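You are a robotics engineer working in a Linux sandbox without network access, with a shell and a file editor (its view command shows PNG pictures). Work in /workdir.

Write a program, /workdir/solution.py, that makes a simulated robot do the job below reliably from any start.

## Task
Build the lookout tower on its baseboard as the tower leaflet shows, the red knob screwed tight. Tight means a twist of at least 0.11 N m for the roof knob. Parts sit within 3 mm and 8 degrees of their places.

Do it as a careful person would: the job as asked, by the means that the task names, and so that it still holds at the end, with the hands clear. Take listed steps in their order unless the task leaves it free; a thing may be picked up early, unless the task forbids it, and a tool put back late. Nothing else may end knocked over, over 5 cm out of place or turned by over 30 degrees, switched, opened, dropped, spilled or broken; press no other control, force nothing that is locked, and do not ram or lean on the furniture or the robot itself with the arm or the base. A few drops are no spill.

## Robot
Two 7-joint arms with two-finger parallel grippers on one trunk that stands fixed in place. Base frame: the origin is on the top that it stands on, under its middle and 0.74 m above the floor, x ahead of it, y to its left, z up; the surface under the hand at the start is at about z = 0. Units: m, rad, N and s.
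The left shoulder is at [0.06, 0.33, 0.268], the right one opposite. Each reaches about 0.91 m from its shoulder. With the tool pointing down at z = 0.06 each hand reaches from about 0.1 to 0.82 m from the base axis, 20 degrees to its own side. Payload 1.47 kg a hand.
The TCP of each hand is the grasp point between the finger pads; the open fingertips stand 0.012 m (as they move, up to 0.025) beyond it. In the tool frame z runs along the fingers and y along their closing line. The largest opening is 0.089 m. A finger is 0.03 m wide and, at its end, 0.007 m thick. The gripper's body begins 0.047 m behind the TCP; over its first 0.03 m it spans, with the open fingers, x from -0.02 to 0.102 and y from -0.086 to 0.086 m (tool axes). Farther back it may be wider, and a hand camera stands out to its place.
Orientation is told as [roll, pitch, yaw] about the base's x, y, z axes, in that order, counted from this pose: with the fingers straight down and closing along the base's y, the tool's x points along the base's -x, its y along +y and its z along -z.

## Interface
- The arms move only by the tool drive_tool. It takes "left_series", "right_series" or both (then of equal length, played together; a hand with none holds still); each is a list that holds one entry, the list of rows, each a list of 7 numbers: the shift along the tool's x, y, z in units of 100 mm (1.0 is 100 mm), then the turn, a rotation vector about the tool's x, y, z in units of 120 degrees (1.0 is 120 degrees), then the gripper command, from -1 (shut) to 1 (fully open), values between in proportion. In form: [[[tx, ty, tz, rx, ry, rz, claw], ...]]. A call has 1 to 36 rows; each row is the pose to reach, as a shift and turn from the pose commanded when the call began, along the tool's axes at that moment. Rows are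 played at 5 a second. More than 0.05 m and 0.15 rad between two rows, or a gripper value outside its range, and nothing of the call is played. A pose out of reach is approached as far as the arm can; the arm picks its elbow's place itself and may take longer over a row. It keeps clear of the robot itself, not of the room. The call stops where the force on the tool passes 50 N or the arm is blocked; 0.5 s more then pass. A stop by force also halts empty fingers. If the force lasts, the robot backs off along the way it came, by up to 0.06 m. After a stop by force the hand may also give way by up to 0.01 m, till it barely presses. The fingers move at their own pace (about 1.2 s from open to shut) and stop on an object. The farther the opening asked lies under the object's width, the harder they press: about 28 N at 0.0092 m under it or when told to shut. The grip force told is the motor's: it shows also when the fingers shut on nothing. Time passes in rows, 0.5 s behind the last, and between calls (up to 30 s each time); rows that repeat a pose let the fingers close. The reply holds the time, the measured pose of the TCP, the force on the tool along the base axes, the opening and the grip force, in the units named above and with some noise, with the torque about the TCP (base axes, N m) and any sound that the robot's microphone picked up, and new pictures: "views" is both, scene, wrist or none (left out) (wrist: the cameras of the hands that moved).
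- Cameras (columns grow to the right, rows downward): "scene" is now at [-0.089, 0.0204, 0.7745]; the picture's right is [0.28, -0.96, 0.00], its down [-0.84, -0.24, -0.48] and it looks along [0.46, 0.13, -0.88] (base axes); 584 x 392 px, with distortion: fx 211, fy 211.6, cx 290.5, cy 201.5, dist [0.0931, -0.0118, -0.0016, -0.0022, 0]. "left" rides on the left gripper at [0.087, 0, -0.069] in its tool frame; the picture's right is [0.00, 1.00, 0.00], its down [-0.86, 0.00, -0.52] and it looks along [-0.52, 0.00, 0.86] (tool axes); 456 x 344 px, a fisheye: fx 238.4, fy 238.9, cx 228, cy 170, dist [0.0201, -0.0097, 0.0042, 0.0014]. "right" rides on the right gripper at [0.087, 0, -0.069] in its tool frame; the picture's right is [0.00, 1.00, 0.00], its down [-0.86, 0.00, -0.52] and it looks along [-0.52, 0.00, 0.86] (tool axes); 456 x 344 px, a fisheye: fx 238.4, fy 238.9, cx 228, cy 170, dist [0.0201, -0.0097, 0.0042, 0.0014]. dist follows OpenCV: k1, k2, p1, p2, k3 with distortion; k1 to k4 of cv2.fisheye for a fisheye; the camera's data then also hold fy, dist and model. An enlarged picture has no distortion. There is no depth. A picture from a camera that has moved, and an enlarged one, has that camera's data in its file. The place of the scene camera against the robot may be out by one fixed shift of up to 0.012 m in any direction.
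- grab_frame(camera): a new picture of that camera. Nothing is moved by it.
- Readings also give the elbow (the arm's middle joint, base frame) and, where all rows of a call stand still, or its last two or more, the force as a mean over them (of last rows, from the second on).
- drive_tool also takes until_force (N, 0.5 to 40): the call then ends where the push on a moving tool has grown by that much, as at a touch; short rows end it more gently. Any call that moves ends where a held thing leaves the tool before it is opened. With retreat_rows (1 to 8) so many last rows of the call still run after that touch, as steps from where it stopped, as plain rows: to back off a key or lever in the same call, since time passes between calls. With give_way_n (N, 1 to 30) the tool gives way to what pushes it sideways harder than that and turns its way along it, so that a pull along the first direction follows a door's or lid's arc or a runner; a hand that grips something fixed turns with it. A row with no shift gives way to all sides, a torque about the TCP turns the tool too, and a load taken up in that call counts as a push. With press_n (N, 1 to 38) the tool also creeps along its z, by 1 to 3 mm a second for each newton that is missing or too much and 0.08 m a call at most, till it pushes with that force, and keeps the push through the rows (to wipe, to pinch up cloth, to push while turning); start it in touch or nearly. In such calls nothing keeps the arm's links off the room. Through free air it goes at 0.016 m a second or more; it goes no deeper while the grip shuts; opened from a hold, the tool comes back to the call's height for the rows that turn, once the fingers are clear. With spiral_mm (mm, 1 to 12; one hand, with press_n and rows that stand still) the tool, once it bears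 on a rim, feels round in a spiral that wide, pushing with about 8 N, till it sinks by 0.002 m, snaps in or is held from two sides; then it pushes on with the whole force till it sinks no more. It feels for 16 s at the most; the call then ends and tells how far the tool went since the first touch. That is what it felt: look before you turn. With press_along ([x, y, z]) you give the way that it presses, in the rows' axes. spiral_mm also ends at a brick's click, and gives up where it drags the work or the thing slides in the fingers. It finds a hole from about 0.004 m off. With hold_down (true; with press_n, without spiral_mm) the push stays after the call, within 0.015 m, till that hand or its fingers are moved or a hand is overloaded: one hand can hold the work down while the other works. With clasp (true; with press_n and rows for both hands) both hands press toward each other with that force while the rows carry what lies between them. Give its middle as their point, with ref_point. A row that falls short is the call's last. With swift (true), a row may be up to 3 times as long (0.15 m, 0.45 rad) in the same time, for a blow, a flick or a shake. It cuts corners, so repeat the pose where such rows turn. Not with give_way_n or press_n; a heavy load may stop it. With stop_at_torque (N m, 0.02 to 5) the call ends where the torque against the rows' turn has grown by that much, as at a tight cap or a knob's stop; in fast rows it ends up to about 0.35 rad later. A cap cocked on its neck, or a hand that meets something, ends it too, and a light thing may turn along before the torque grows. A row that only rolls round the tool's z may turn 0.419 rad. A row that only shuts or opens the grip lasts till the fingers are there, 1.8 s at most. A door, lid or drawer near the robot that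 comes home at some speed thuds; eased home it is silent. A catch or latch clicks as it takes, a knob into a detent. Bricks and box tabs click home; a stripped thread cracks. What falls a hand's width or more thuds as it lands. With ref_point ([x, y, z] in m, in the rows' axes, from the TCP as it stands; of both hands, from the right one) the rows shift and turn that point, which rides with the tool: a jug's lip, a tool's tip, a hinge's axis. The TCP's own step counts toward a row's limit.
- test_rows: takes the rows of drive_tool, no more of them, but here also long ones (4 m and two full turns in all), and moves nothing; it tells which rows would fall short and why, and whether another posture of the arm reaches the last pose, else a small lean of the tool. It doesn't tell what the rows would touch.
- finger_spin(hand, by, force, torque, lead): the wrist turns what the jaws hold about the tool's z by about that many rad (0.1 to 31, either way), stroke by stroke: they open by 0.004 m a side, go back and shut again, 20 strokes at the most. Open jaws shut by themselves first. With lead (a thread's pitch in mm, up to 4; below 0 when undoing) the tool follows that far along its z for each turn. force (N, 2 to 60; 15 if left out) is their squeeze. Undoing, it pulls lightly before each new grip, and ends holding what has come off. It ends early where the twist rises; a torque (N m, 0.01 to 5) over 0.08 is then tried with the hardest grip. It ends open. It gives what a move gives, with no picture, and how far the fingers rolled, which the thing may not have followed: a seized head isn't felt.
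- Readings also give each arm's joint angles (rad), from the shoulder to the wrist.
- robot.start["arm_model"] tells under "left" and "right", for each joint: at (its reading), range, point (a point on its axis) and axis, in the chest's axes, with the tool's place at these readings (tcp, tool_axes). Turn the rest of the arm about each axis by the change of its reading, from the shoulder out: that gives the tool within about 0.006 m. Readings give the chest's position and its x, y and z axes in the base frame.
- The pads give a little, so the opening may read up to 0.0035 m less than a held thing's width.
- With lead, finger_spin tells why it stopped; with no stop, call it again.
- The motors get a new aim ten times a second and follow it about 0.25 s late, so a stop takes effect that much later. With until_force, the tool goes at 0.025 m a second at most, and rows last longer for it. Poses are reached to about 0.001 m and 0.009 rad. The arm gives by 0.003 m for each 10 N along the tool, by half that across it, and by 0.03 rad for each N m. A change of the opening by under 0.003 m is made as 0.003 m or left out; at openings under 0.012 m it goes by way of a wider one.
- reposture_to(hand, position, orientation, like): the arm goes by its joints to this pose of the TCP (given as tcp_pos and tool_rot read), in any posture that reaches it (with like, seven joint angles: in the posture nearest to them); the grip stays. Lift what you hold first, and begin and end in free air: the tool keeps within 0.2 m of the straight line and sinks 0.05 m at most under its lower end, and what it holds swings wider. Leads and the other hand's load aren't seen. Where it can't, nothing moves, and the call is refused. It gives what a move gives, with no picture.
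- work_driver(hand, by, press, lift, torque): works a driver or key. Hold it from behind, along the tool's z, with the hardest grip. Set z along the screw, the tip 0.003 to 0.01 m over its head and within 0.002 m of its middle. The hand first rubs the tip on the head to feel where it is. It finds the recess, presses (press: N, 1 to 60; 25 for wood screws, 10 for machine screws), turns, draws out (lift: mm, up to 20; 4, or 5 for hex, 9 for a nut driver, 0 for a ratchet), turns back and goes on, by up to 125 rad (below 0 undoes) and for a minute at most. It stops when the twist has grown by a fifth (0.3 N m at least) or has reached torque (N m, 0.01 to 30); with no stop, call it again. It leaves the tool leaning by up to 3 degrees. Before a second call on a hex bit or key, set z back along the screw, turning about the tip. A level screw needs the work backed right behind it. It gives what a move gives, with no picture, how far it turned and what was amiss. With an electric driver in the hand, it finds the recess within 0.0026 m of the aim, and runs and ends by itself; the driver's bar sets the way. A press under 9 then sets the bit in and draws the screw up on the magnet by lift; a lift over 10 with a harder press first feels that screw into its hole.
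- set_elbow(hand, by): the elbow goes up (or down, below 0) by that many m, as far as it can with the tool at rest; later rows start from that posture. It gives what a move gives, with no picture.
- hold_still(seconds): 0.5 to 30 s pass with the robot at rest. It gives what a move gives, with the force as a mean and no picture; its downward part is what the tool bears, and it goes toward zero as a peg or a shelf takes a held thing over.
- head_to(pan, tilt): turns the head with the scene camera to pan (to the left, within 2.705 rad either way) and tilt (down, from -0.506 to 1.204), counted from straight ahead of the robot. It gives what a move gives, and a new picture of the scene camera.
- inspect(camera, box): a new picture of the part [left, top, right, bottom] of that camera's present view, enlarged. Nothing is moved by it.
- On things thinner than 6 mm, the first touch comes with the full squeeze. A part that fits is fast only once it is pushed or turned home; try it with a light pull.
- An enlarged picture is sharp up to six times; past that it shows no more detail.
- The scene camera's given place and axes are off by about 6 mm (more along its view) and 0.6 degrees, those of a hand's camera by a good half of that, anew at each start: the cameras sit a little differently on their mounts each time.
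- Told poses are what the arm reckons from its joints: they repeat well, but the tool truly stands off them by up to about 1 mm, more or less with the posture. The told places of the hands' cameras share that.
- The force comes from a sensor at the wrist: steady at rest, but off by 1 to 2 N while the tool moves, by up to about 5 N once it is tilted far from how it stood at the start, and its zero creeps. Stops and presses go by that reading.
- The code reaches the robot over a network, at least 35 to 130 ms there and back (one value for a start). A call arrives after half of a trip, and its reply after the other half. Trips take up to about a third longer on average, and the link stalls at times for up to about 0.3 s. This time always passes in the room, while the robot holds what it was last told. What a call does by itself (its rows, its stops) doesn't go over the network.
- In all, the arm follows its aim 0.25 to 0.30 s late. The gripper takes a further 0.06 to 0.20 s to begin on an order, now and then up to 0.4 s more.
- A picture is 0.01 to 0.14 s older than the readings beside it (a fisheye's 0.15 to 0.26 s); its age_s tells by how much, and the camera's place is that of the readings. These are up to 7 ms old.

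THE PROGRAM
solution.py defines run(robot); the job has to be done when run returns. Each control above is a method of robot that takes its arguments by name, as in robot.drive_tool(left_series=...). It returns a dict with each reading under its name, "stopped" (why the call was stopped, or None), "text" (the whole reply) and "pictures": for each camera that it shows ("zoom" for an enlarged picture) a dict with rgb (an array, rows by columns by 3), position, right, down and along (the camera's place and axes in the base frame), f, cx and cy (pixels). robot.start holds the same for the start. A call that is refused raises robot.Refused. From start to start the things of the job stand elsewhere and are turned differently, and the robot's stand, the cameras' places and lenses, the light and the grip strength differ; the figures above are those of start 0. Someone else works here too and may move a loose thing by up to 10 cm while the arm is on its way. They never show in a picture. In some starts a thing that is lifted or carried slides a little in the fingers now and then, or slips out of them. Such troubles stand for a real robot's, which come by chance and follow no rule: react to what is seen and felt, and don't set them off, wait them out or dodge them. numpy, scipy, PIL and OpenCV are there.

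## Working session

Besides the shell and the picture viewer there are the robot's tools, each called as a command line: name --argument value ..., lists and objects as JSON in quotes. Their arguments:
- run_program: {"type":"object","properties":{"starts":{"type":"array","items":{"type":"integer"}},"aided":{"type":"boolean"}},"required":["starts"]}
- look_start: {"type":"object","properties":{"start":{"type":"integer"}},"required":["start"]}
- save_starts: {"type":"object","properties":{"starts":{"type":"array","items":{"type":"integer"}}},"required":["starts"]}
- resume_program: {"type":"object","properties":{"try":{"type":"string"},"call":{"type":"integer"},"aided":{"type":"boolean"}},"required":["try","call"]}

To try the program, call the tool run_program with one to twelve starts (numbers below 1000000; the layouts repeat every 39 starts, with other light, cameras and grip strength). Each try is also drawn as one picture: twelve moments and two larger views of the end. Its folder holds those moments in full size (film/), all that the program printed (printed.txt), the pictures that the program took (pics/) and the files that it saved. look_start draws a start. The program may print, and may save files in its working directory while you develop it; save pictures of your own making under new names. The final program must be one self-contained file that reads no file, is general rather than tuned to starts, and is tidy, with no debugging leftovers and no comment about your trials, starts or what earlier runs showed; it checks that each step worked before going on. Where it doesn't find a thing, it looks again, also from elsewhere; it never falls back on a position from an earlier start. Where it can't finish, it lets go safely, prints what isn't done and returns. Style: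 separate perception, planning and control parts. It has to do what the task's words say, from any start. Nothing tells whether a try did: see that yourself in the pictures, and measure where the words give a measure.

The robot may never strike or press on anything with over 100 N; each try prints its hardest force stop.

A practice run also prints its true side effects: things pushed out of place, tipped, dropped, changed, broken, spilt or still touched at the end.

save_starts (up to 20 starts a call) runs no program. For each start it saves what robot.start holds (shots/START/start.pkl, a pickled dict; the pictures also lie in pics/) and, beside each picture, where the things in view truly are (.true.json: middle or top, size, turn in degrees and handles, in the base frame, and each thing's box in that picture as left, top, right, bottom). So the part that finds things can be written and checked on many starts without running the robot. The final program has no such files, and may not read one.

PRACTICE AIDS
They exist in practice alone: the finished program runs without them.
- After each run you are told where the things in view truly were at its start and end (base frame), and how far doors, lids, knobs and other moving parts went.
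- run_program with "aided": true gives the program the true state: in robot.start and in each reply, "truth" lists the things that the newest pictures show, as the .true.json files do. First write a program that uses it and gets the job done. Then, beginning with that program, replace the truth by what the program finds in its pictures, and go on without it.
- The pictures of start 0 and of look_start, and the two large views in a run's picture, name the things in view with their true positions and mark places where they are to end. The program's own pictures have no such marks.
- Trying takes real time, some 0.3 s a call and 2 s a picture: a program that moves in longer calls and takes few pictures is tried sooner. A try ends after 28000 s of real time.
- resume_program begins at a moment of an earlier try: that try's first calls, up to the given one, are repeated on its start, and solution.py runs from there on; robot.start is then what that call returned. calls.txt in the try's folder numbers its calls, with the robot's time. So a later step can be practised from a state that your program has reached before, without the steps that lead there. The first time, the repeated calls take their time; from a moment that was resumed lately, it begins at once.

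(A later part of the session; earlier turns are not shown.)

View /tmp/m.png

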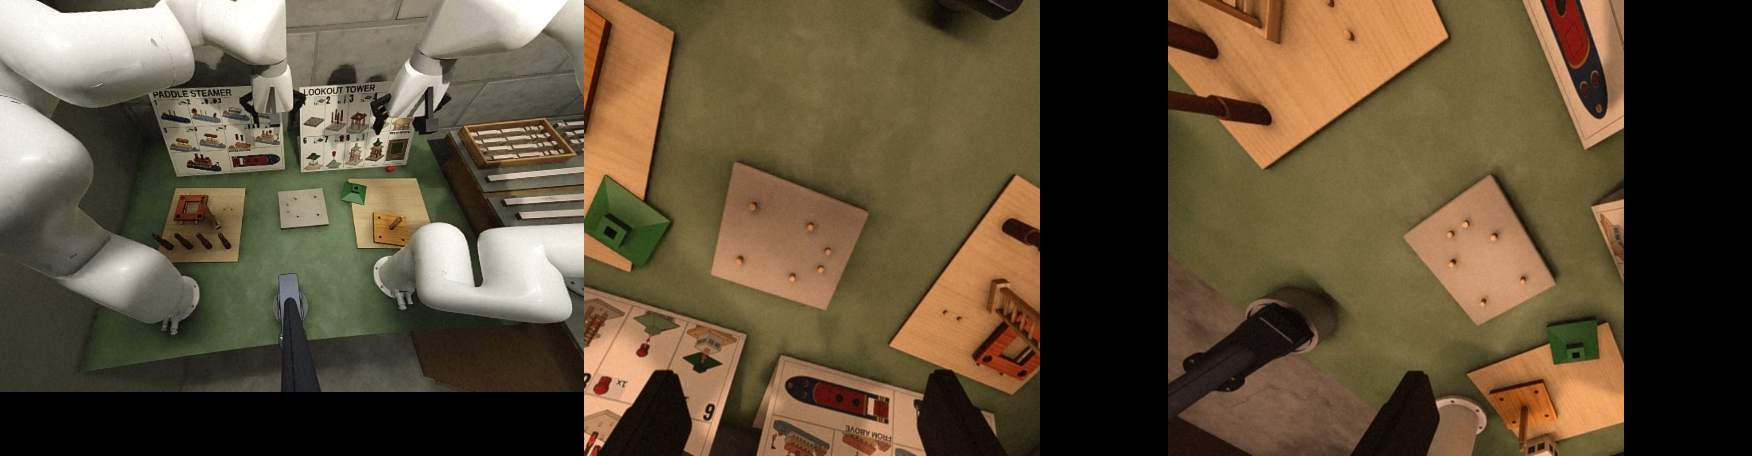

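```bash
cd /workdir; ls; ls dev; wc -l dev/p*.py; cat dev/p20_view.py
```

```text
build.sh
dev
pics
runs
shots
solution.py
start0
tools_show.py
calib.pkl
devlog.py
digest.sh
ed.py
ex1.py
ex2.py
ex3.py
ex4.py
ex5.py
ex6.py
ex_base.py
grip.py
load.py
m_bias.py
m_hand.py
m_knob.py
m_leg.py
m_self.py
m_self2.py
m_survey.py
measure.py
measure2.py
measure3.py
measure4.py
mont.py
mount38.pkl
mount38L.pkl
mount38R.pkl
p00_head.py
p10_shape.py
p15_parts.py
p16_arm.py
p17_world.py
p18_tower.py
p20_view.py
p25_find.py
p27_scan.py
p30_stock.py
p40_pilot.py
p45_grasp.py
p60_hand.py
p70_job.py
show.sh
t1.py
t_at.py
t_find.py
t_other.py
t_plan.py
t_rand.py
t_self.py
t_self2.py
t_self3.py
t_seq.py
t_table.py
t_world.py
top.py
v_at.py
why.py
   112 dev/p00_head.py
   199 dev/p10_shape.py
   243 dev/p15_parts.py
    88 dev/p16_arm.py
   152 dev/p17_world.py
    64 dev/p18_tower.py
   275 dev/p20_view.py
    31 dev/p25_find.py
   157 dev/p27_scan.py
   186 dev/p30_stock.py
   183 dev/p40_pilot.py
   279 dev/p45_grasp.py
   221 dev/p60_hand.py
   420 dev/p70_job.py
  2610 total

# ======================================================================================
# Perception
# ======================================================================================

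# Bounds of View.tint, counted from the tint of the table as the same camera sees it.
COLOURS = {
    'table': ((-0.12, -0.20, -4), (0.08, 0.25, 3)),
    'grey': ((0.09, 0.06, -1.2), (0.30, 0.36, 3)),
    'wood': ((0.19, -0.20, -1.2), (0.44, 0.11, 3)),
    'pine': ((0.19, -0.55, -3), (0.62, 0.10, 3)),
    'brown': ((0.38, -0.28, -4), (0.88, 0.25, -0.1)),
    'rust': ((0.68, -0.60, -3), (1.20, -0.12, 3)),
    'orange': ((0.32, -0.80, -3), (0.72, -0.26, 3)),
    'green': ((-1.2, -0.80, -4), (-0.10, 0.15, 3)),
    'red': ((0.85, -0.12, -3), (2.50, 0.45, 3)),
}


class Camera:
    """What is learnt about one camera while the program runs."""

    def __init__(self):
        self.mount = np.eye(4)
        self.table_tint = None


class View:
    """One picture with its camera's data, and the known things that stand in its way."""

    def __init__(self, picture, device, covers=()):
        self.rgb = picture['rgb']
        axes = np.column_stack([picture['right'], picture['down'], picture['along']])
        self.told = pose(picture['position'], Rotation.from_matrix(axes).as_matrix())
        self.focal = np.array([picture['f'], picture.get('fy', picture['f'])])
        self.centre = np.array([picture['cx'], picture['cy']], float)
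        self.model, self.dist = picture.get('model'), picture.get('dist')
        self.device = device
        self.covers = list(covers)

    @property
    def camera(self):
        return self.told @ self.device.mount

    @property
    def eye(self):
        return self.camera[:3, 3]

    def smooth(self):
        return cv2.GaussianBlur(self.rgb.astype(np.float32), (0, 0), 0.7)

    def tint(self):
        """Per pixel: red and blue against green as logarithms, and the logarithm of the brightness."""
        logs = np.log(cv2.GaussianBlur(self.rgb.astype(np.float32), (0, 0), 1.2) + 3)
        return np.dstack([logs[..., 0] - logs[..., 1], logs[..., 2] - logs[..., 1], logs.mean(2)])

    def project(self, points):
        local = apply(inverse(self.camera), points)
        flat, depth = local[..., :2], local[..., 2:]
        if self.model == 'fisheye':
            radius = np.maximum(np.linalg.norm(flat, axis=-1, keepdims=True), 1e-12)
            angle = np.arctan2(radius, depth)
            flat = flat / radius * angle * np.polyval([*self.dist[::-1], 1], angle ** 2)
        else:
            flat = flat / np.maximum(depth, 1e-4)
        if self.model == 'radial':
            k1, k2, p1, p2, k3 = self.dist
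            square = np.minimum((flat ** 2).sum(-1, keepdims=True), 4.0)
            x, y = flat[..., :1], flat[..., 1:]
            skew = np.concatenate([2 * p1 * x * y + p2 * (square + 2 * x * x),
                                   p1 * (square + 2 * y * y) + 2 * p2 * x * y], -1)
            flat = flat * np.polyval([k3, k2, k1, 1], square) + np.clip(skew, -0.05, 0.05)
        return flat * self.focal + self.centre

    def rays(self, pixels):
        """Directions of sight through these pixels, in the base frame."""
        flat = ((np.asarray(pixels, float) - self.centre) / self.focal).reshape(-1, 1, 2)
        if self.model == 'fisheye':
            flat = cv2.fisheye.undistortPoints(flat, np.eye(3), np.asarray(self.dist, float))
        elif self.model == 'radial':
            flat = cv2.undistortPoints(flat, np.eye(3), np.asarray(self.dist, float))
        flat = flat.reshape(-1, 2)
        return unit(np.column_stack([flat, np.ones(len(flat))])) @ self.camera[:3, :3].T

    def on_level(self, pixels, height):
        rays = self.rays(pixels)
        return self.eye + rays * ((height - self.eye[2]) / np.minimum(rays[:, 2], -1e-3))[:, None]

    def inside(self, pixels, border=3):
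        height, width = self.rgb.shape[:2]
        return ((pixels[..., 0] >= border) & (pixels[..., 0] <= width - 1 - border)
                & (pixels[..., 1] >= border) & (pixels[..., 1] <= height - 1 - border))

    def open_to(self, points, covers=()):
        """Which points no known thing (such as the hand's own fingers) hides."""
        free = np.ones(len(points), bool)
        for shape, place, margin in [*self.covers, *covers]:
            back = inverse(place)
            free &= ~shape.hides(apply(back, self.eye), apply(back, points), margin)
        return free

    def sample(self, pixels, image=None):
        image = self.smooth if image is None else image
        flat = pixels.reshape(-1, 2).astype(np.float32)
        padded = np.zeros((-(-len(flat) // 1024) * 1024 or 1024, 2), np.float32)
        padded[:len(flat)] = flat
        values = cv2.remap(image, padded.reshape(-1, 1024, 2), None, cv2.INTER_LINEAR,
                           borderMode=cv2.BORDER_REPLICATE)
        return values.reshape(len(padded), -1)[:len(flat)].reshape(pixels.shape[:-1] + image.shape[2:])

    def silhouette(self, shape, place):
        """The pixels that a shape takes up."""
        mask = np.zeros(self.rgb.shape[:2], np.uint8)
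        for piece in shape.pieces:
            local = apply(inverse(self.camera) @ place, piece)
            ahead = local[:, 2] > 0.01
            front, back = local[ahead][:, None], local[~ahead][None]
            cut = front + (back - front) * ((front[..., 2:] - 0.01) / (front[..., 2:] - back[..., 2:]))
            points = np.vstack([local[ahead], cut.reshape(-1, 3)])
            if len(points):
                pixels = np.clip(self.project(apply(self.camera, points)), -30000, 30000)
                cv2.fillConvexPoly(mask, cv2.convexHull(np.round(pixels).astype(np.int32)), 1)
        return mask > 0

    def masked(self, covers):
        """The pixels that the robot and the given things take up."""
        mask = np.zeros(self.rgb.shape[:2], bool)
        for shape, place, _ in [*self.covers, *covers]:
            mask |= self.silhouette(shape, place)
        return ndimage.binary_dilation(mask, iterations=2)

    def shows(self, colour):
        """The pixels of that colour."""
        low, high = COLOURS[colour]
        tint = self.tint - self.device.table_tint
        return np.all((tint >= low) & (tint <= high), axis=2)

    def edges(self):
        """Per pixel: how clearly an edge runs through it, and the direction across that edge."""
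        dx, dy = (cv2.Sobel(self.smooth, cv2.CV_32F, *order, scale=0.25) for order in ((1, 0), (0, 1)))
        xx, yy, xy = (cv2.GaussianBlur((a * b).sum(2), (0, 0), 0.6) for a, b in ((dx, dx), (dy, dy), (dx, dy)))
        angle = 0.5 * np.arctan2(2 * xy, xx - yy)
        contrast = np.sqrt(np.hypot(xx - yy, 2 * xy)) / (np.linalg.norm(self.smooth, axis=2) + 60)
        grid = np.dstack(np.meshgrid(*map(np.arange, contrast.shape[::-1]))).astype(np.float32)
        across = np.dstack([np.cos(angle), np.sin(angle)])
        crest = np.all([contrast >= cv2.remap(contrast, grid + k * across, None, cv2.INTER_LINEAR) for k in (-1, 1)], 0)
        return np.sqrt(np.clip((contrast - 0.03) / 0.12, 0, 1)) * crest, angle

    def scale_at(self, point):
        """Pixels a metre at that point."""
        return self.focal[0] / np.linalg.norm(point - self.eye)


class EdgeSearch:
    """The steps of colour that one view shows across a shape's expected edges."""

    PEAKS = 4

    def __init__(self, view, shape, place, reach, covers=()):
        self.view, self.camera = view, view.camera
        points, tangents = shape.edges_from(apply(inverse(place), view.eye))
        world = apply(place, points)
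        pixels = view.project(world)
        usable = view.inside(pixels) & view.open_to(world, covers)
        self.share = usable.mean() if len(usable) else 0.0
        self.points, self.world, pixels = points[usable], world[usable], pixels[usable]
        motion = np.stack([view.project(self.world + 1e-4 * axis) - pixels for axis in np.eye(3)], 2) / 1e-4
        along = unit(np.einsum('nij,nj->ni', motion, tangents[usable] @ place[:3, :3].T))
        normals = along[:, ::-1] * [1, -1]
        self.slopes = np.einsum('ni,nij->nj', normals, motion)
        self.scale = view.scale_at(apply(place, shape.middle))
        span = int(np.clip(reach * self.scale, 3, 45)) + 2
        offsets = np.arange(-span, span + 1.0)
        across = pixels[:, None] + offsets[:, None] * normals[:, None]
        profile = sum(view.sample(across + k * along[:, None]) for k in (-1.5, 0, 1.5)) / 3
        step = np.linalg.norm(profile[:, 2:] - profile[:, :-2], axis=2)
        before, middle, after = step[:, :-2], step[:, 1:-1], step[:, 2:]
        contrast = middle / (np.linalg.norm(profile[:, 2:-2], axis=2) + 60)
        contrast[(middle < before) | (middle <= after)] = 0
        exact = offsets[2:-2] + 0.5 * (before - after) / np.minimum(before - 2 * middle + after, -1e-6)
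        best = np.argsort(-contrast, axis=1)[:, :self.PEAKS]
        self.offsets = np.take_along_axis(exact, best, 1)
        self.strengths = np.clip((np.take_along_axis(contrast, best, 1) - 0.02) / 0.12, 0, 1)

    def misses(self, place, blur):
        """For each edge point: how many pixels its step of colour lies off, and how much to trust that."""
        seen_as = self.camera @ inverse(self.view.camera) @ place
        travel = np.einsum('ij,ij->i', apply(seen_as, self.points) - self.world, self.slopes)
        misses = self.offsets - travel[:, None]
        trust = self.strengths * np.exp(-0.5 * (misses / max(blur * self.scale, 0.8)) ** 2)
        best = trust.argmax(1)[:, None]
        return np.take_along_axis(misses, best, 1)[:, 0], np.take_along_axis(trust, best, 1)[:, 0]

    def rates(self, place, centre):
        """How each point's pixel follows a shift of the shape and a turn about centre."""
        return np.hstack([self.slopes, np.cross(apply(place, self.points) - centre, self.slopes)])

    def noise(self, blur):
        return max(2.0, blur * self.scale)


def nudged(place, step, centre):
    rotation = turn(step[3:])
    return pose(centre + step[:3] - rotation @ centre, rotation) @ place


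def spread(shift_mm, turn_deg):
    """How far a pose may be off: three shifts and three turns."""
    return np.concatenate([np.broadcast_to(shift_mm, 3) * MM, np.radians(np.broadcast_to(turn_deg, 3))])


COARSE = tuple(np.array([3, 2, 1.3, 0.8, 0.5]) * MM)
FINE = tuple(np.array([1.2, 0.7, 0.4, 0.25]) * MM)
FREE = spread(10, 10)


def fit(shape, place, views, blurs=COARSE, doubt=FREE, axes=np.eye(3), covers=(), pivot=None):
    """Moves the shape until its edges lie on those in the views. `doubt` is in the given axes."""
    start, pivot = place, shape.middle if pivot is None else pivot
    to_axes = np.kron(np.eye(2), axes.T) / doubt[:, None]
    stiffness = to_axes.T @ to_axes
    for blur in blurs:
        searches = [EdgeSearch(view, shape, place, 2.5 * blur, covers) for view in views]
        for _ in range(4):
            centre = apply(place, pivot)
            drift = np.concatenate([centre - apply(start, pivot), turn_vector(place @ inverse(start))])
            matrix, pull = stiffness.copy(), -stiffness @ drift
            for search in searches:
                misses, trust = search.misses(place, blur)
                rates = search.rates(place, centre)
                weighted = rates.T * trust / search.noise(blur) ** 2
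                matrix += weighted @ rates
                pull += weighted @ misses
            place = nudged(place, np.linalg.solve(matrix, pull), centre)
    return place


def in_sight(shape, place, views, covers=()):
    """Whether the views hold enough of the shape to tell if it is there."""
    return sum(EdgeSearch(view, shape, place, 0.0, covers).share for view in views) > 0.25


def support(shape, place, views, covers=(), blur=0.6 * MM):
    """The share of the shape's visible edges that the views bear out."""
    searches = [EdgeSearch(view, shape, place, 3 * blur, covers) for view in views]
    if sum(search.share for search in searches) < 0.15:
        return 0.0
    return float(np.concatenate([np.sqrt(search.misses(place, blur)[1]) for search in searches]).mean())


def calibrate(device, shape, place, views, blurs=COARSE + FINE[2:]):
    """Finds how a hand's camera truly sits, together with the pose of a shape that lies flat on the table."""
    stiffness = np.concatenate([spread((20, 20, 0.5), (0.15, 0.15, 10)), spread(5, 0.5)]) ** -2.0
    for blur in blurs:
        searches = [EdgeSearch(view, shape, place, 2.5 * blur) for view in views]
        for _ in range(4):
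            drift = np.concatenate([[0, 0, place[2, 3]], turn_vector(turn_onto(EZ, place[:3, 2])),
                                    device.mount[:3, 3], turn_vector(device.mount)])
            matrix, pull = np.diag(stiffness), -stiffness * drift
            for search in searches:
                misses, trust = search.misses(place, blur)
                camera = search.view.camera
                own = -search.rates(place, camera[:3, 3]) @ np.kron(np.eye(2), camera[:3, :3])
                rates = np.hstack([search.rates(place, place[:3, 3]), own])
                weighted = rates.T * trust / search.noise(blur) ** 2
                matrix += weighted @ rates
                pull += weighted @ misses
            step = np.linalg.solve(matrix, pull)
            place = nudged(place, step[:6], place[:3, 3])
            device.mount = device.mount @ pose(step[6:9], turn(step[9:]))
    return place
```

```bash
cd /workdir; cat dev/p25_find.py
```

```text
def table_points(xs, ys, height=0.0):
    x, y = np.meshgrid(xs, ys, indexing='ij')
    return np.stack([x, y, np.full_like(x, height)], -1)


def learn_table_tint(view):
    """Notes how the green table looks to this camera: the commonest greenish tint on the table's plane."""
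    pixels = view.project(table_points(np.arange(0.0, 0.48, 0.01), np.arange(-0.42, 0.52, 0.01)))
    tints = view.sample(pixels[view.inside(pixels)], view.tint)
    greenish = tints[(tints[:, 0] < -0.04) & (tints[:, 1] < -0.12) & (tints[:, 2] > np.log(25))]
    if len(greenish) < 50:
        return False
    near = np.linalg.norm(greenish[::3, None, :2] - greenish[None, :, :2], axis=2) < 0.06
    view.device.table_tint = np.median(greenish[near[near.sum(1).argmax()]], 0)
    return True


def guess_wall(view):
    """About the y of the table's left edge, where a wall rises, from a view of the whole table."""
    ys = np.arange(-0.9, 0.9, 0.004)
    pixels = view.project(table_points(np.arange(-0.06, 0.5, 0.004), ys))
    tints = view.sample(pixels, view.tint) - view.device.table_tint
    green = view.inside(pixels) & (tints[..., 0] < 0.09) & (np.abs(tints[..., 1]) < 0.2) & (tints[..., 2] > -1.3)
    columns = ndimage.uniform_filter1d(green.sum(0).astype(float), 3)
    width, band = int(round(World.TABLE_WIDTH / 0.004)), 8
    kernel = np.concatenate([-np.ones(band), np.ones(band), np.zeros(width - 2 * band), np.ones(band), -np.ones(band)])
    right = ys[np.correlate(np.minimum(columns, 25), kernel, 'valid').argmax() + band] - 0.002
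    return right + World.TABLE_WIDTH
```

```bash
cd /workdir; cat dev/p70_job.py
```

```text
# ======================================================================================
# The job
# ======================================================================================

class Scout:
    """Takes the hands' cameras round to keep the picture of the table true."""

    ZONES = {'right': 0.92, 'left': 0.28}
    MIDDLE = 0.6

    def __init__(self, world, hands):
        self.world, self.hands, self.stock = world, hands, Stocktaker(world)
        self.hunted_from = collections.defaultdict(list)

    def _zone(self, back):
        return np.array([0.3, self.world.wall - back, 0.02])

    def views_of(self, point, radius, distance, slants, count, earlier=(), aim=None):
        """Pictures of a place by the nearer free hand, and by the other one if that does not get enough."""
        views = []
        for hand in sorted(self.hands.values(), key=lambda hand: np.linalg.norm(hand.tool[:2, 3] - point[:2])):
            if len(views) < count and not hand.load:
                eyes = [*earlier, *(view.eye for view in views)]
                views += hand.look_around(point, radius, distance, slants, count - len(views), eyes, aim)
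        return views

    def _calibrate(self, hand):
        """Finds the baseboard with one hand's camera and learns from it how that camera sits."""
        middle, eyes = self._zone(self.MIDDLE), []
        for _ in range(4):
            wide = hand.look_around(middle, 0.24, 0.4, (0.3,), 1, eyes)
            eyes += [view.eye for view in wide]
            if not (wide and learn_table_tint(wide[0])):
                continue
            sureness, place = search(BASEBOARD, wide, self.stock.spots(middle, 0.22))
            if sureness > FAIR:
                close = hand.look_around(apply(place, BASEBOARD.shape.middle), 0.13, 0.3, (0.2, 0.45, 0.7), 4, eyes[-1:])
                sureness, place = self.stock.calibrate(hand.device, place, wide + close)
                note('calibrated', hand.side, round(sureness, 2), place[:3, 3], np.degrees(yaw_of(place)))
                if sureness > SURE:
                    return yawed([*place[:2, 3], 0], yaw_of(place)), wide
        raise Trouble('the baseboard is not to be seen')

    def survey(self):
        """Finds the baseboard, the furniture and the parts."""
        views = []
        for side, back in self.ZONES.items():
            place, wide = self._calibrate(self.hands[side])
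            views += wide + self.hands[side].look_around(self._zone(back), 0.27, 0.42, (0.3, 0.5), 4)
        self.world.tower = Tower(Thing(BASEBOARD, place))
        self.world.parts.append(self.world.tower.baseboard)
        self.stock.find_furniture(views)
        self.stock.take_stock(views, self.stock.spots())
        self.hunt()

    def hunt(self, near=(0, 0)):
        """Looks all over the table, from ever new sides, while parts are missing."""
        zones = sorted((self.MIDDLE, *self.ZONES.values()), key=lambda back: abs(self._zone(back)[1] - near[1]))
        for slants, back in itertools.product(((0.2, 0.45), (0.35, 0.7)), zones):
            if self.world.missing:
                note('hunt', [part.name for part in self.world.missing])
                views = self.views_of(self._zone(back), 0.3, 0.42, slants, 4, self.hunted_from[back][-8:])
                self.hunted_from[back] += [view.eye for view in views]
                self.stock.take_stock(views, self.stock.spots(self._zone(back), 0.36))

    def review(self, point):
        """Looks afresh at the loose parts near a point."""
        point = np.array([*point[:2], 0.02])
        views = self.views_of(point, 0.19, 0.33, (0.25, 0.55), 3)
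        self.stock.take_stock(views, self.stock.spots(point, 0.17))
        note('review', point, [part.name for part in self.world.missing])

    def examine(self, thing):
        """Measures a part from close by, and tells whether it is there."""
        views = self.views_of(thing.middle, thing.part.shape.radius + 0.025, 0.27, (0.3, 0.6), 3, aim=thing)
        thing.examined = True
        return self.stock.refine(thing, views)

    def find_tower(self):
        """Finds the tower again after it has been shifted."""
        tower, eyes = self.world.tower, []
        for _ in range(2):
            views = self.views_of(tower.place[:3, 3], 0.24, 0.42, (0.25, 0.5), 4, eyes)
            eyes += [view.eye for view in views]
            if self.stock.follow_tower(views) or self.stock.find_tower(views):
                return
        raise Trouble('the tower is not to be seen')

    def _tower_views(self):
        tower = self.world.tower
        top = max(thing.middle[2] for thing in tower.things)
        return self.views_of(apply(tower.place, [0, 0, top / 2 + 0.01]), 0.11 + top / 5, 0.33, (0.6, 0.9), 3)

    def check_tower(self):
        """Looks at the tower from all round; parts that are not on their seats count as loose again."""
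        tower = self.world.tower
        views = self._tower_views()
        if not self.stock.follow_tower(views):
            self.find_tower()
            views = self._tower_views()
        for step in reversed(list(tower.built)):
            if (self.stock.offset_from_seat(step, views) or 0.0) > TOLERANCE:
                self.world.forget(tower.built.pop(step))
            elif step.part in (PLATFORM, ROOM, ROOF, KNOB):
                break
        for part in self.world.missing:
            self.stock.find(part, views, tower.perches(), SURE)
        tower.in_doubt = False

    def clear_doubts(self):
        """Looks again wherever the picture of the table may be wrong."""
        places, point = self.world.places_in_doubt, None
        if self.world.tower.in_doubt:
            self.check_tower()
        while places:
            point = places[0]
            self.review(point)
            places[:] = [place for place in places if np.linalg.norm(place[:2] - point[:2]) > 0.06]
        if point is not None:
            self.hunt(point)


class Fitter:
    """Takes parts up, puts them down and fits them on the tower."""

    HOVER = 5 * MM
    HOME = 2.2 * MM
    KNOB_LEAD = 1.5
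    KNOB_TORQUE = 0.16

    def __init__(self, world):
        self.world, self.stock = world, Stocktaker(world)

    def _arrive(self, hand, hold, skip=()):
        """Goes to the top of a hold and looks whether anything has been moved down there. Gives that view."""
        hand.enter(hold)
        view = hand.look(hold.place[:3, 3], 0.25)
        if not self.stock.all_in_place(view, hold.place[:3, 3], list(skip), hand.load_covers):
            raise Trouble('something has been moved')
        return view

    def take(self, hand, thing, hold):
        """Grasps a loose part, looking on the way down whether it is still there, and lifts it."""
        def follow(view):
            if not self.stock.follow(thing, view):
                raise Trouble(f'the {thing.part.name} is not where it was')
            return thing.place @ side_up @ hold.grasp.tool

        side_up = inverse(thing.place) @ hold.place
        hand.withdraw()
        hand.set_opening(hold.opening)
        goal = follow(self._arrive(hand, hold, [thing]))
        hand.glide([shifted(goal, shift) for shift in hold.way[4:][::-1]])
        goal = follow(hand.look(thing.middle, thing.part.shape.radius + 0.02))
        if hand.feel([shifted(goal, shift) for shift in hold.way[4::-2]], 4 * MM, 3 * MM):
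            if apart(hand.tool, goal)[0] > 3 * MM:
                raise Trouble(f'the fingers met something over the {thing.part.name}')
            hand.through([shifted(hand.aim, EZ * 0.8 * MM)])
        if self.world.tower.bears(KNOB_STEP, thing):
            self._unscrew(hand, thing)
        hand.set_opening(0.0)
        note('width', hand.width, hold.grasp.width)
        if not hand.grips(hold.grasp):
            raise Trouble(f'the fingers missed the {thing.part.name}')
        in_tool = inverse(hand.tool) @ thing.place @ side_up
        in_tool[1, 3] -= apply(in_tool, hold.grasp.centre)[1]
        self.world.lift(thing)
        hand.load = Load(thing, hold.grasp.as_held(in_tool))
        hand.withdraw()
        self.sight_load(hand)

    def _unscrew(self, hand, thing):
        """Frees a knob that has not gone home, so that it can be put on anew."""
        in_tool = inverse(hand.tool) @ thing.place
        if not any(hand.unscrew(self.KNOB_LEAD) for _ in range(4)):
            raise Trouble('the knob does not come off')
        thing.place = hand.tool @ in_tool

    def sight_load(self, hand, radius=0.0):
        """Sees how the part lies in the fingers, and gives the view for further use."""
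        shape = hand.load.thing.part.shape
        middle = apply(hand.tool @ hand.load.in_tool, shape.middle * [1, 1, 0.5])
        view = hand.look(middle, max(shape.radius + 0.015, radius))
        self.stock.follow_load(hand.load, hand.tool, view)
        return view

    def put_down(self, hand, hold):
        """Stands the part in the hand on the table."""
        self._arrive(hand, hold)
        hand.glide([shifted(hold.place @ hand.load.grasp.tool, shift) for shift in hold.way[3:][::-1]])
        self.sight_load(hand)
        goal = hold.place @ hand.load.grasp.tool
        hand.glide([shifted(goal, hold.way[2])])
        hand.feel([shifted(goal, -EZ * 6 * MM)], near=8 * MM)
        note('put down', (hand.tool[:3, 3] - goal[:3, 3]) / MM)
        if hand.tool[2, 3] > goal[2, 3] + 4.5 * MM:
            raise Trouble(f'the {hand.load.thing.part.name} does not get down to the table')
        self.world.set_down(hold.place)
        hand.let_go(hold.opening)
        hand.withdraw()

    def set_aside(self, hand, spot):
        """Lowers the part in the hand over a free spot just as it hangs, until it touches, and lets go."""
        middle = apply(hand.tool @ hand.load.in_tool, hand.load.thing.part.shape.middle)
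        hand.through([shifted(hand.aim, (spot - middle) * [1, 1, 0])], until_force=7)
        above, hand.visit = hand.aim, None
        hand.feel([shifted(above, -EZ * above[2, 3])], 4 * MM)
        self.world.lose_held(hand.tool[:3, 3])
        hand.let_go(hand.width + 0.02)
        hand.through([above], until_force=15)

    def _line_up(self, hand, step, side_up):
        """Brings the part just over its pegs or post by sight; gives the tool's pose with the part on its seat."""
        def seated():
            return self.world.tower.seat(step) @ side_up @ hand.load.grasp.tool

        for rise in (0.012, 0.0):
            hand.glide([shifted(seated(), EZ * (step.slide + self.HOVER + rise))])
            if not self.stock.follow_tower([self.sight_load(hand, 0.075)], hand.load_covers):
                raise Trouble('the tower is not where it was')
        hand.glide([shifted(seated(), EZ * (step.slide + self.HOVER))])
        return seated()

    def _push_on(self, hand, step, seated):
        """Lowers the part until it bears; where it catches, presses, then feels round. Tells how far it is from home."""
        def lower():
            home = pose([*hand.aim[:2, 3], seated[2, 3] + step.thread - 8 * MM], hand.aim[:3, :3])
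            hand.feel([home], 3 * MM if step.slide > 0.03 else 2 * MM, 10 * MM)
            note('short', step.label, round((hand.tool[2, 3] - seated[2, 3] - step.thread) / MM, 1), (hand.tool[:2, 3] - seated[:2, 3]) / MM)
            return hand.tool[2, 3] - seated[2, 3] - step.thread

        short, stuck = lower(), 0
        while short > self.HOME and stuck < 2:
            hand.press_down(10, spiral_mm=3.5 * stuck)
            before, short = short, lower()
            stuck = stuck + 1 if short > before - 2 * MM else 0
        return short

    def fit_on(self, hand, step, hold):
        """Puts the part in the hand on its seat and lets go. Tells whether it was felt to get all the way."""
        tower = self.world.tower
        side_up = inverse(tower.seat(step)) @ hold.place
        self._arrive(hand, hold)
        way = [shift for shift in hold.way[::-1] if shift[2] > step.slide + self.HOVER + 0.012]
        hand.glide([shifted(hold.place @ hand.load.grasp.tool, shift) for shift in way])
        for _ in range(3):
            short = self._push_on(hand, step, self._line_up(hand, step, side_up))
            if short < max(step.slide - step.thread - 5 * MM, self.HOME):
                break
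            hand.glide([shifted(hand.aim, EZ * 0.012)], 12)
        else:
            raise Trouble(f'the {step.label} does not go on')
        load = hand.load
        self.world.set_down(tower.seat(step) @ side_up)
        tower.built[step] = load.thing
        if step.thread:
            hand.load = None
            self._screw_down(hand, step, load.grasp)
        hand.let_go(hold.opening)
        hand.withdraw()
        return -4 * MM < short < self.HOME

    def _screw_down(self, hand, step, grasp):
        """Turns the knob until it bears on the roof with the torque asked for."""
        for _ in range(5):
            tight = hand.spin(18.0, self.KNOB_LEAD, self.KNOB_TORQUE)
            note('spin', tight, hand.tool[:3, 3] / MM)
            if tight:
                return
            seat = self.world.tower.seat(step)
            upright = turn_onto(hand.aim[:3, 2], -EZ) @ hand.aim[:3, :3]
            hand.glide([pose([*hand.aim[:2, 3], seat[2, 3] + grasp.tool[2, 3] + 1 * MM], upright)])
        self.world.tower.built.pop(step)
        raise Trouble('the knob does not get tight')

    def seems_seated(self, hand, step):
        """Whether one view from above shows the part just fitted on its seat."""
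        views = [hand.look(self.world.tower.built[step].middle, 0.11)]
        offset = self.stock.offset_from_seat(step, views) if self.stock.follow_tower(views) else None
        return offset is not None and offset < TOLERANCE

    def back_off(self, hand):
        """After trouble: takes the hand up again, with the part if it still has it."""
        if hand.load and not hand.grips(hand.load.grasp):
            self.world.lose_held(hand.tool[:3, 3])
            hand.load = None
        if hand.visit and not hand.load:
            hand.let_go(hand.visit.opening)
        try:
            hand.withdraw()
        finally:
            hand.visit = None


class Job:
    """Builds the tower step by step, and starts afresh from what it sees after any trouble."""

    MOVES_PER_STEP = 12

    def __init__(self, robot):
        rig = Rig(robot)
        scene = View(robot.start['pictures']['scene'], Camera())
        learn_table_tint(scene)
        self.world = World(robot.start, guess_wall(scene))
        self.hands = {side: Hand(rig, self.world, side) for side in SIDES}
        for hand in self.hands.values():
            hand.other = self.hands[hand.pilot.other_side]
            hand.pilot.other_joints = hand.other.joints
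        self.scout, self.fitter = Scout(self.world, self.hands), Fitter(self.world)
        self.planner = Planner(self.world, {side: hand.pilot for side, hand in self.hands.items()})

    def _plan(self, step):
        """The next transfer; parts that lie or lean are measured from close by first."""
        if not any(thing.part is step.part for thing in self.world.loose):
            self.scout.hunt()
        for thing in self.world.loose:
            if tilt_of(thing.place) > 0.03 and not thing.examined and not self.scout.examine(thing):
                self.world.forget(thing)
                raise Trouble(f'the {thing.part.name} is not where it was')
        for hand in self.hands.values():
            hand.pilot.other_joints = hand.other.pilot.parking
        transfer = self.planner.plan(step)
        for hand in self.hands.values():
            hand.pilot.other_joints = hand.other.joints
        if transfer is None:
            candidates = [thing for thing in self.world.loose if thing.part is step.part]
            self.world.places_in_doubt += [thing.middle for thing in candidates]
            raise Trouble(f'no way to take the {step.part.name}' if candidates else f'no {step.part.name} is to be seen')
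        note('transfer', step.label, describe(transfer))
        return transfer

    def advance(self, step):
        """Makes one transfer toward this step."""
        tower = self.world.tower
        for thing in self.world.loose:
            if not step.thread and tower.bears(step, thing):
                tower.built[step] = thing
                return
        transfer = self._plan(step)
        hand, thing, hold = self.hands[transfer.side], transfer.thing, transfer.pick
        try:
            self.fitter.take(hand, thing, hold)
            hold = transfer.put
            if thing.part.mismatch(hand.load.in_tool, inverse(hold.grasp.tool)) > 6 * MM:
                other_hold = self.planner.hold_for(hand.side, hand.load, hold.place, transfer.final)
                if other_hold is None:
                    raise Trouble(f'the {thing.part.name} has shifted in the fingers')
                hold = other_hold
            if transfer.final:
                tower.in_doubt = True
                seated = self.fitter.fit_on(hand, step, hold) and self.fitter.seems_seated(hand, step)
                tower.in_doubt = not (seated and tower.steps_left)
            else:
                self.fitter.put_down(hand, hold)
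        except Trouble:
            hand.pilot.mishaps.append(hold.tool)
            self.world.places_in_doubt.append(hold.place[:3, 3])
            raise

    def unload(self, hand):
        """Gets rid of a part that is still in the hand: stood up in order if there is a way, else as it hangs."""
        self.fitter.sight_load(hand)
        hand.load.rests_tried += 1
        hold = hand.load.rests_tried <= 2 and self.planner.rest_for(hand.side, hand.load, hand.joints)
        if hold:
            hand.pilot.mishaps.append(hold.tool)
            self.fitter.put_down(hand, hold)
            hand.pilot.mishaps.pop()
        else:
            self.fitter.set_aside(hand, (self.planner.free_spots(hand.load.thing, 1) or [hand.tool[:3, 3]])[0])

    def recover(self):
        """Brings the hands up and empty, and looks again at whatever is in doubt."""
        for hand in self.hands.values():
            self.fitter.back_off(hand)
        for hand in self.hands.values():
            self.scout.clear_doubts()
            if hand.load:
                self.unload(hand)
        self.scout.clear_doubts()

    def build(self):
        self.scout.survey()
        tower, moves = self.world.tower, collections.Counter()
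        while tower.steps_left or tower.in_doubt:
            step = (tower.steps_left or STEPS[-1:])[0]
            moves[step] += 1
            if moves[step] > self.MOVES_PER_STEP:
                raise Trouble(f'the {step.label} could not be fitted')
            try:
                self.recover()
                if tower.steps_left:
                    self.advance(tower.steps_left[0])
            except Trouble as trouble:
                print(f'{step.label}: {trouble}')
                note('TROUBLE', step.label, trouble)

    def finish(self):
        """Lets go of everything, takes the hands away and says what is not done."""
        for hand in [*self.hands.values()] * 3:
            try:
                self.fitter.back_off(hand)
                if hand.load:
                    self.unload(hand)
                hand.park()
            except Trouble as trouble:
                print(f'While clearing the {hand.side} hand: {trouble}')
        left = self.world.tower.steps_left if self.world.tower else STEPS
        print('Not done: ' + ', '.join(step.label for step in left) if left else 'The tower is built.')


def run(robot):
    job = Job(robot)
    try:
        job.build()
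    except Trouble as trouble:
        print(f'Giving up: {trouble}')
    job.finish()
```

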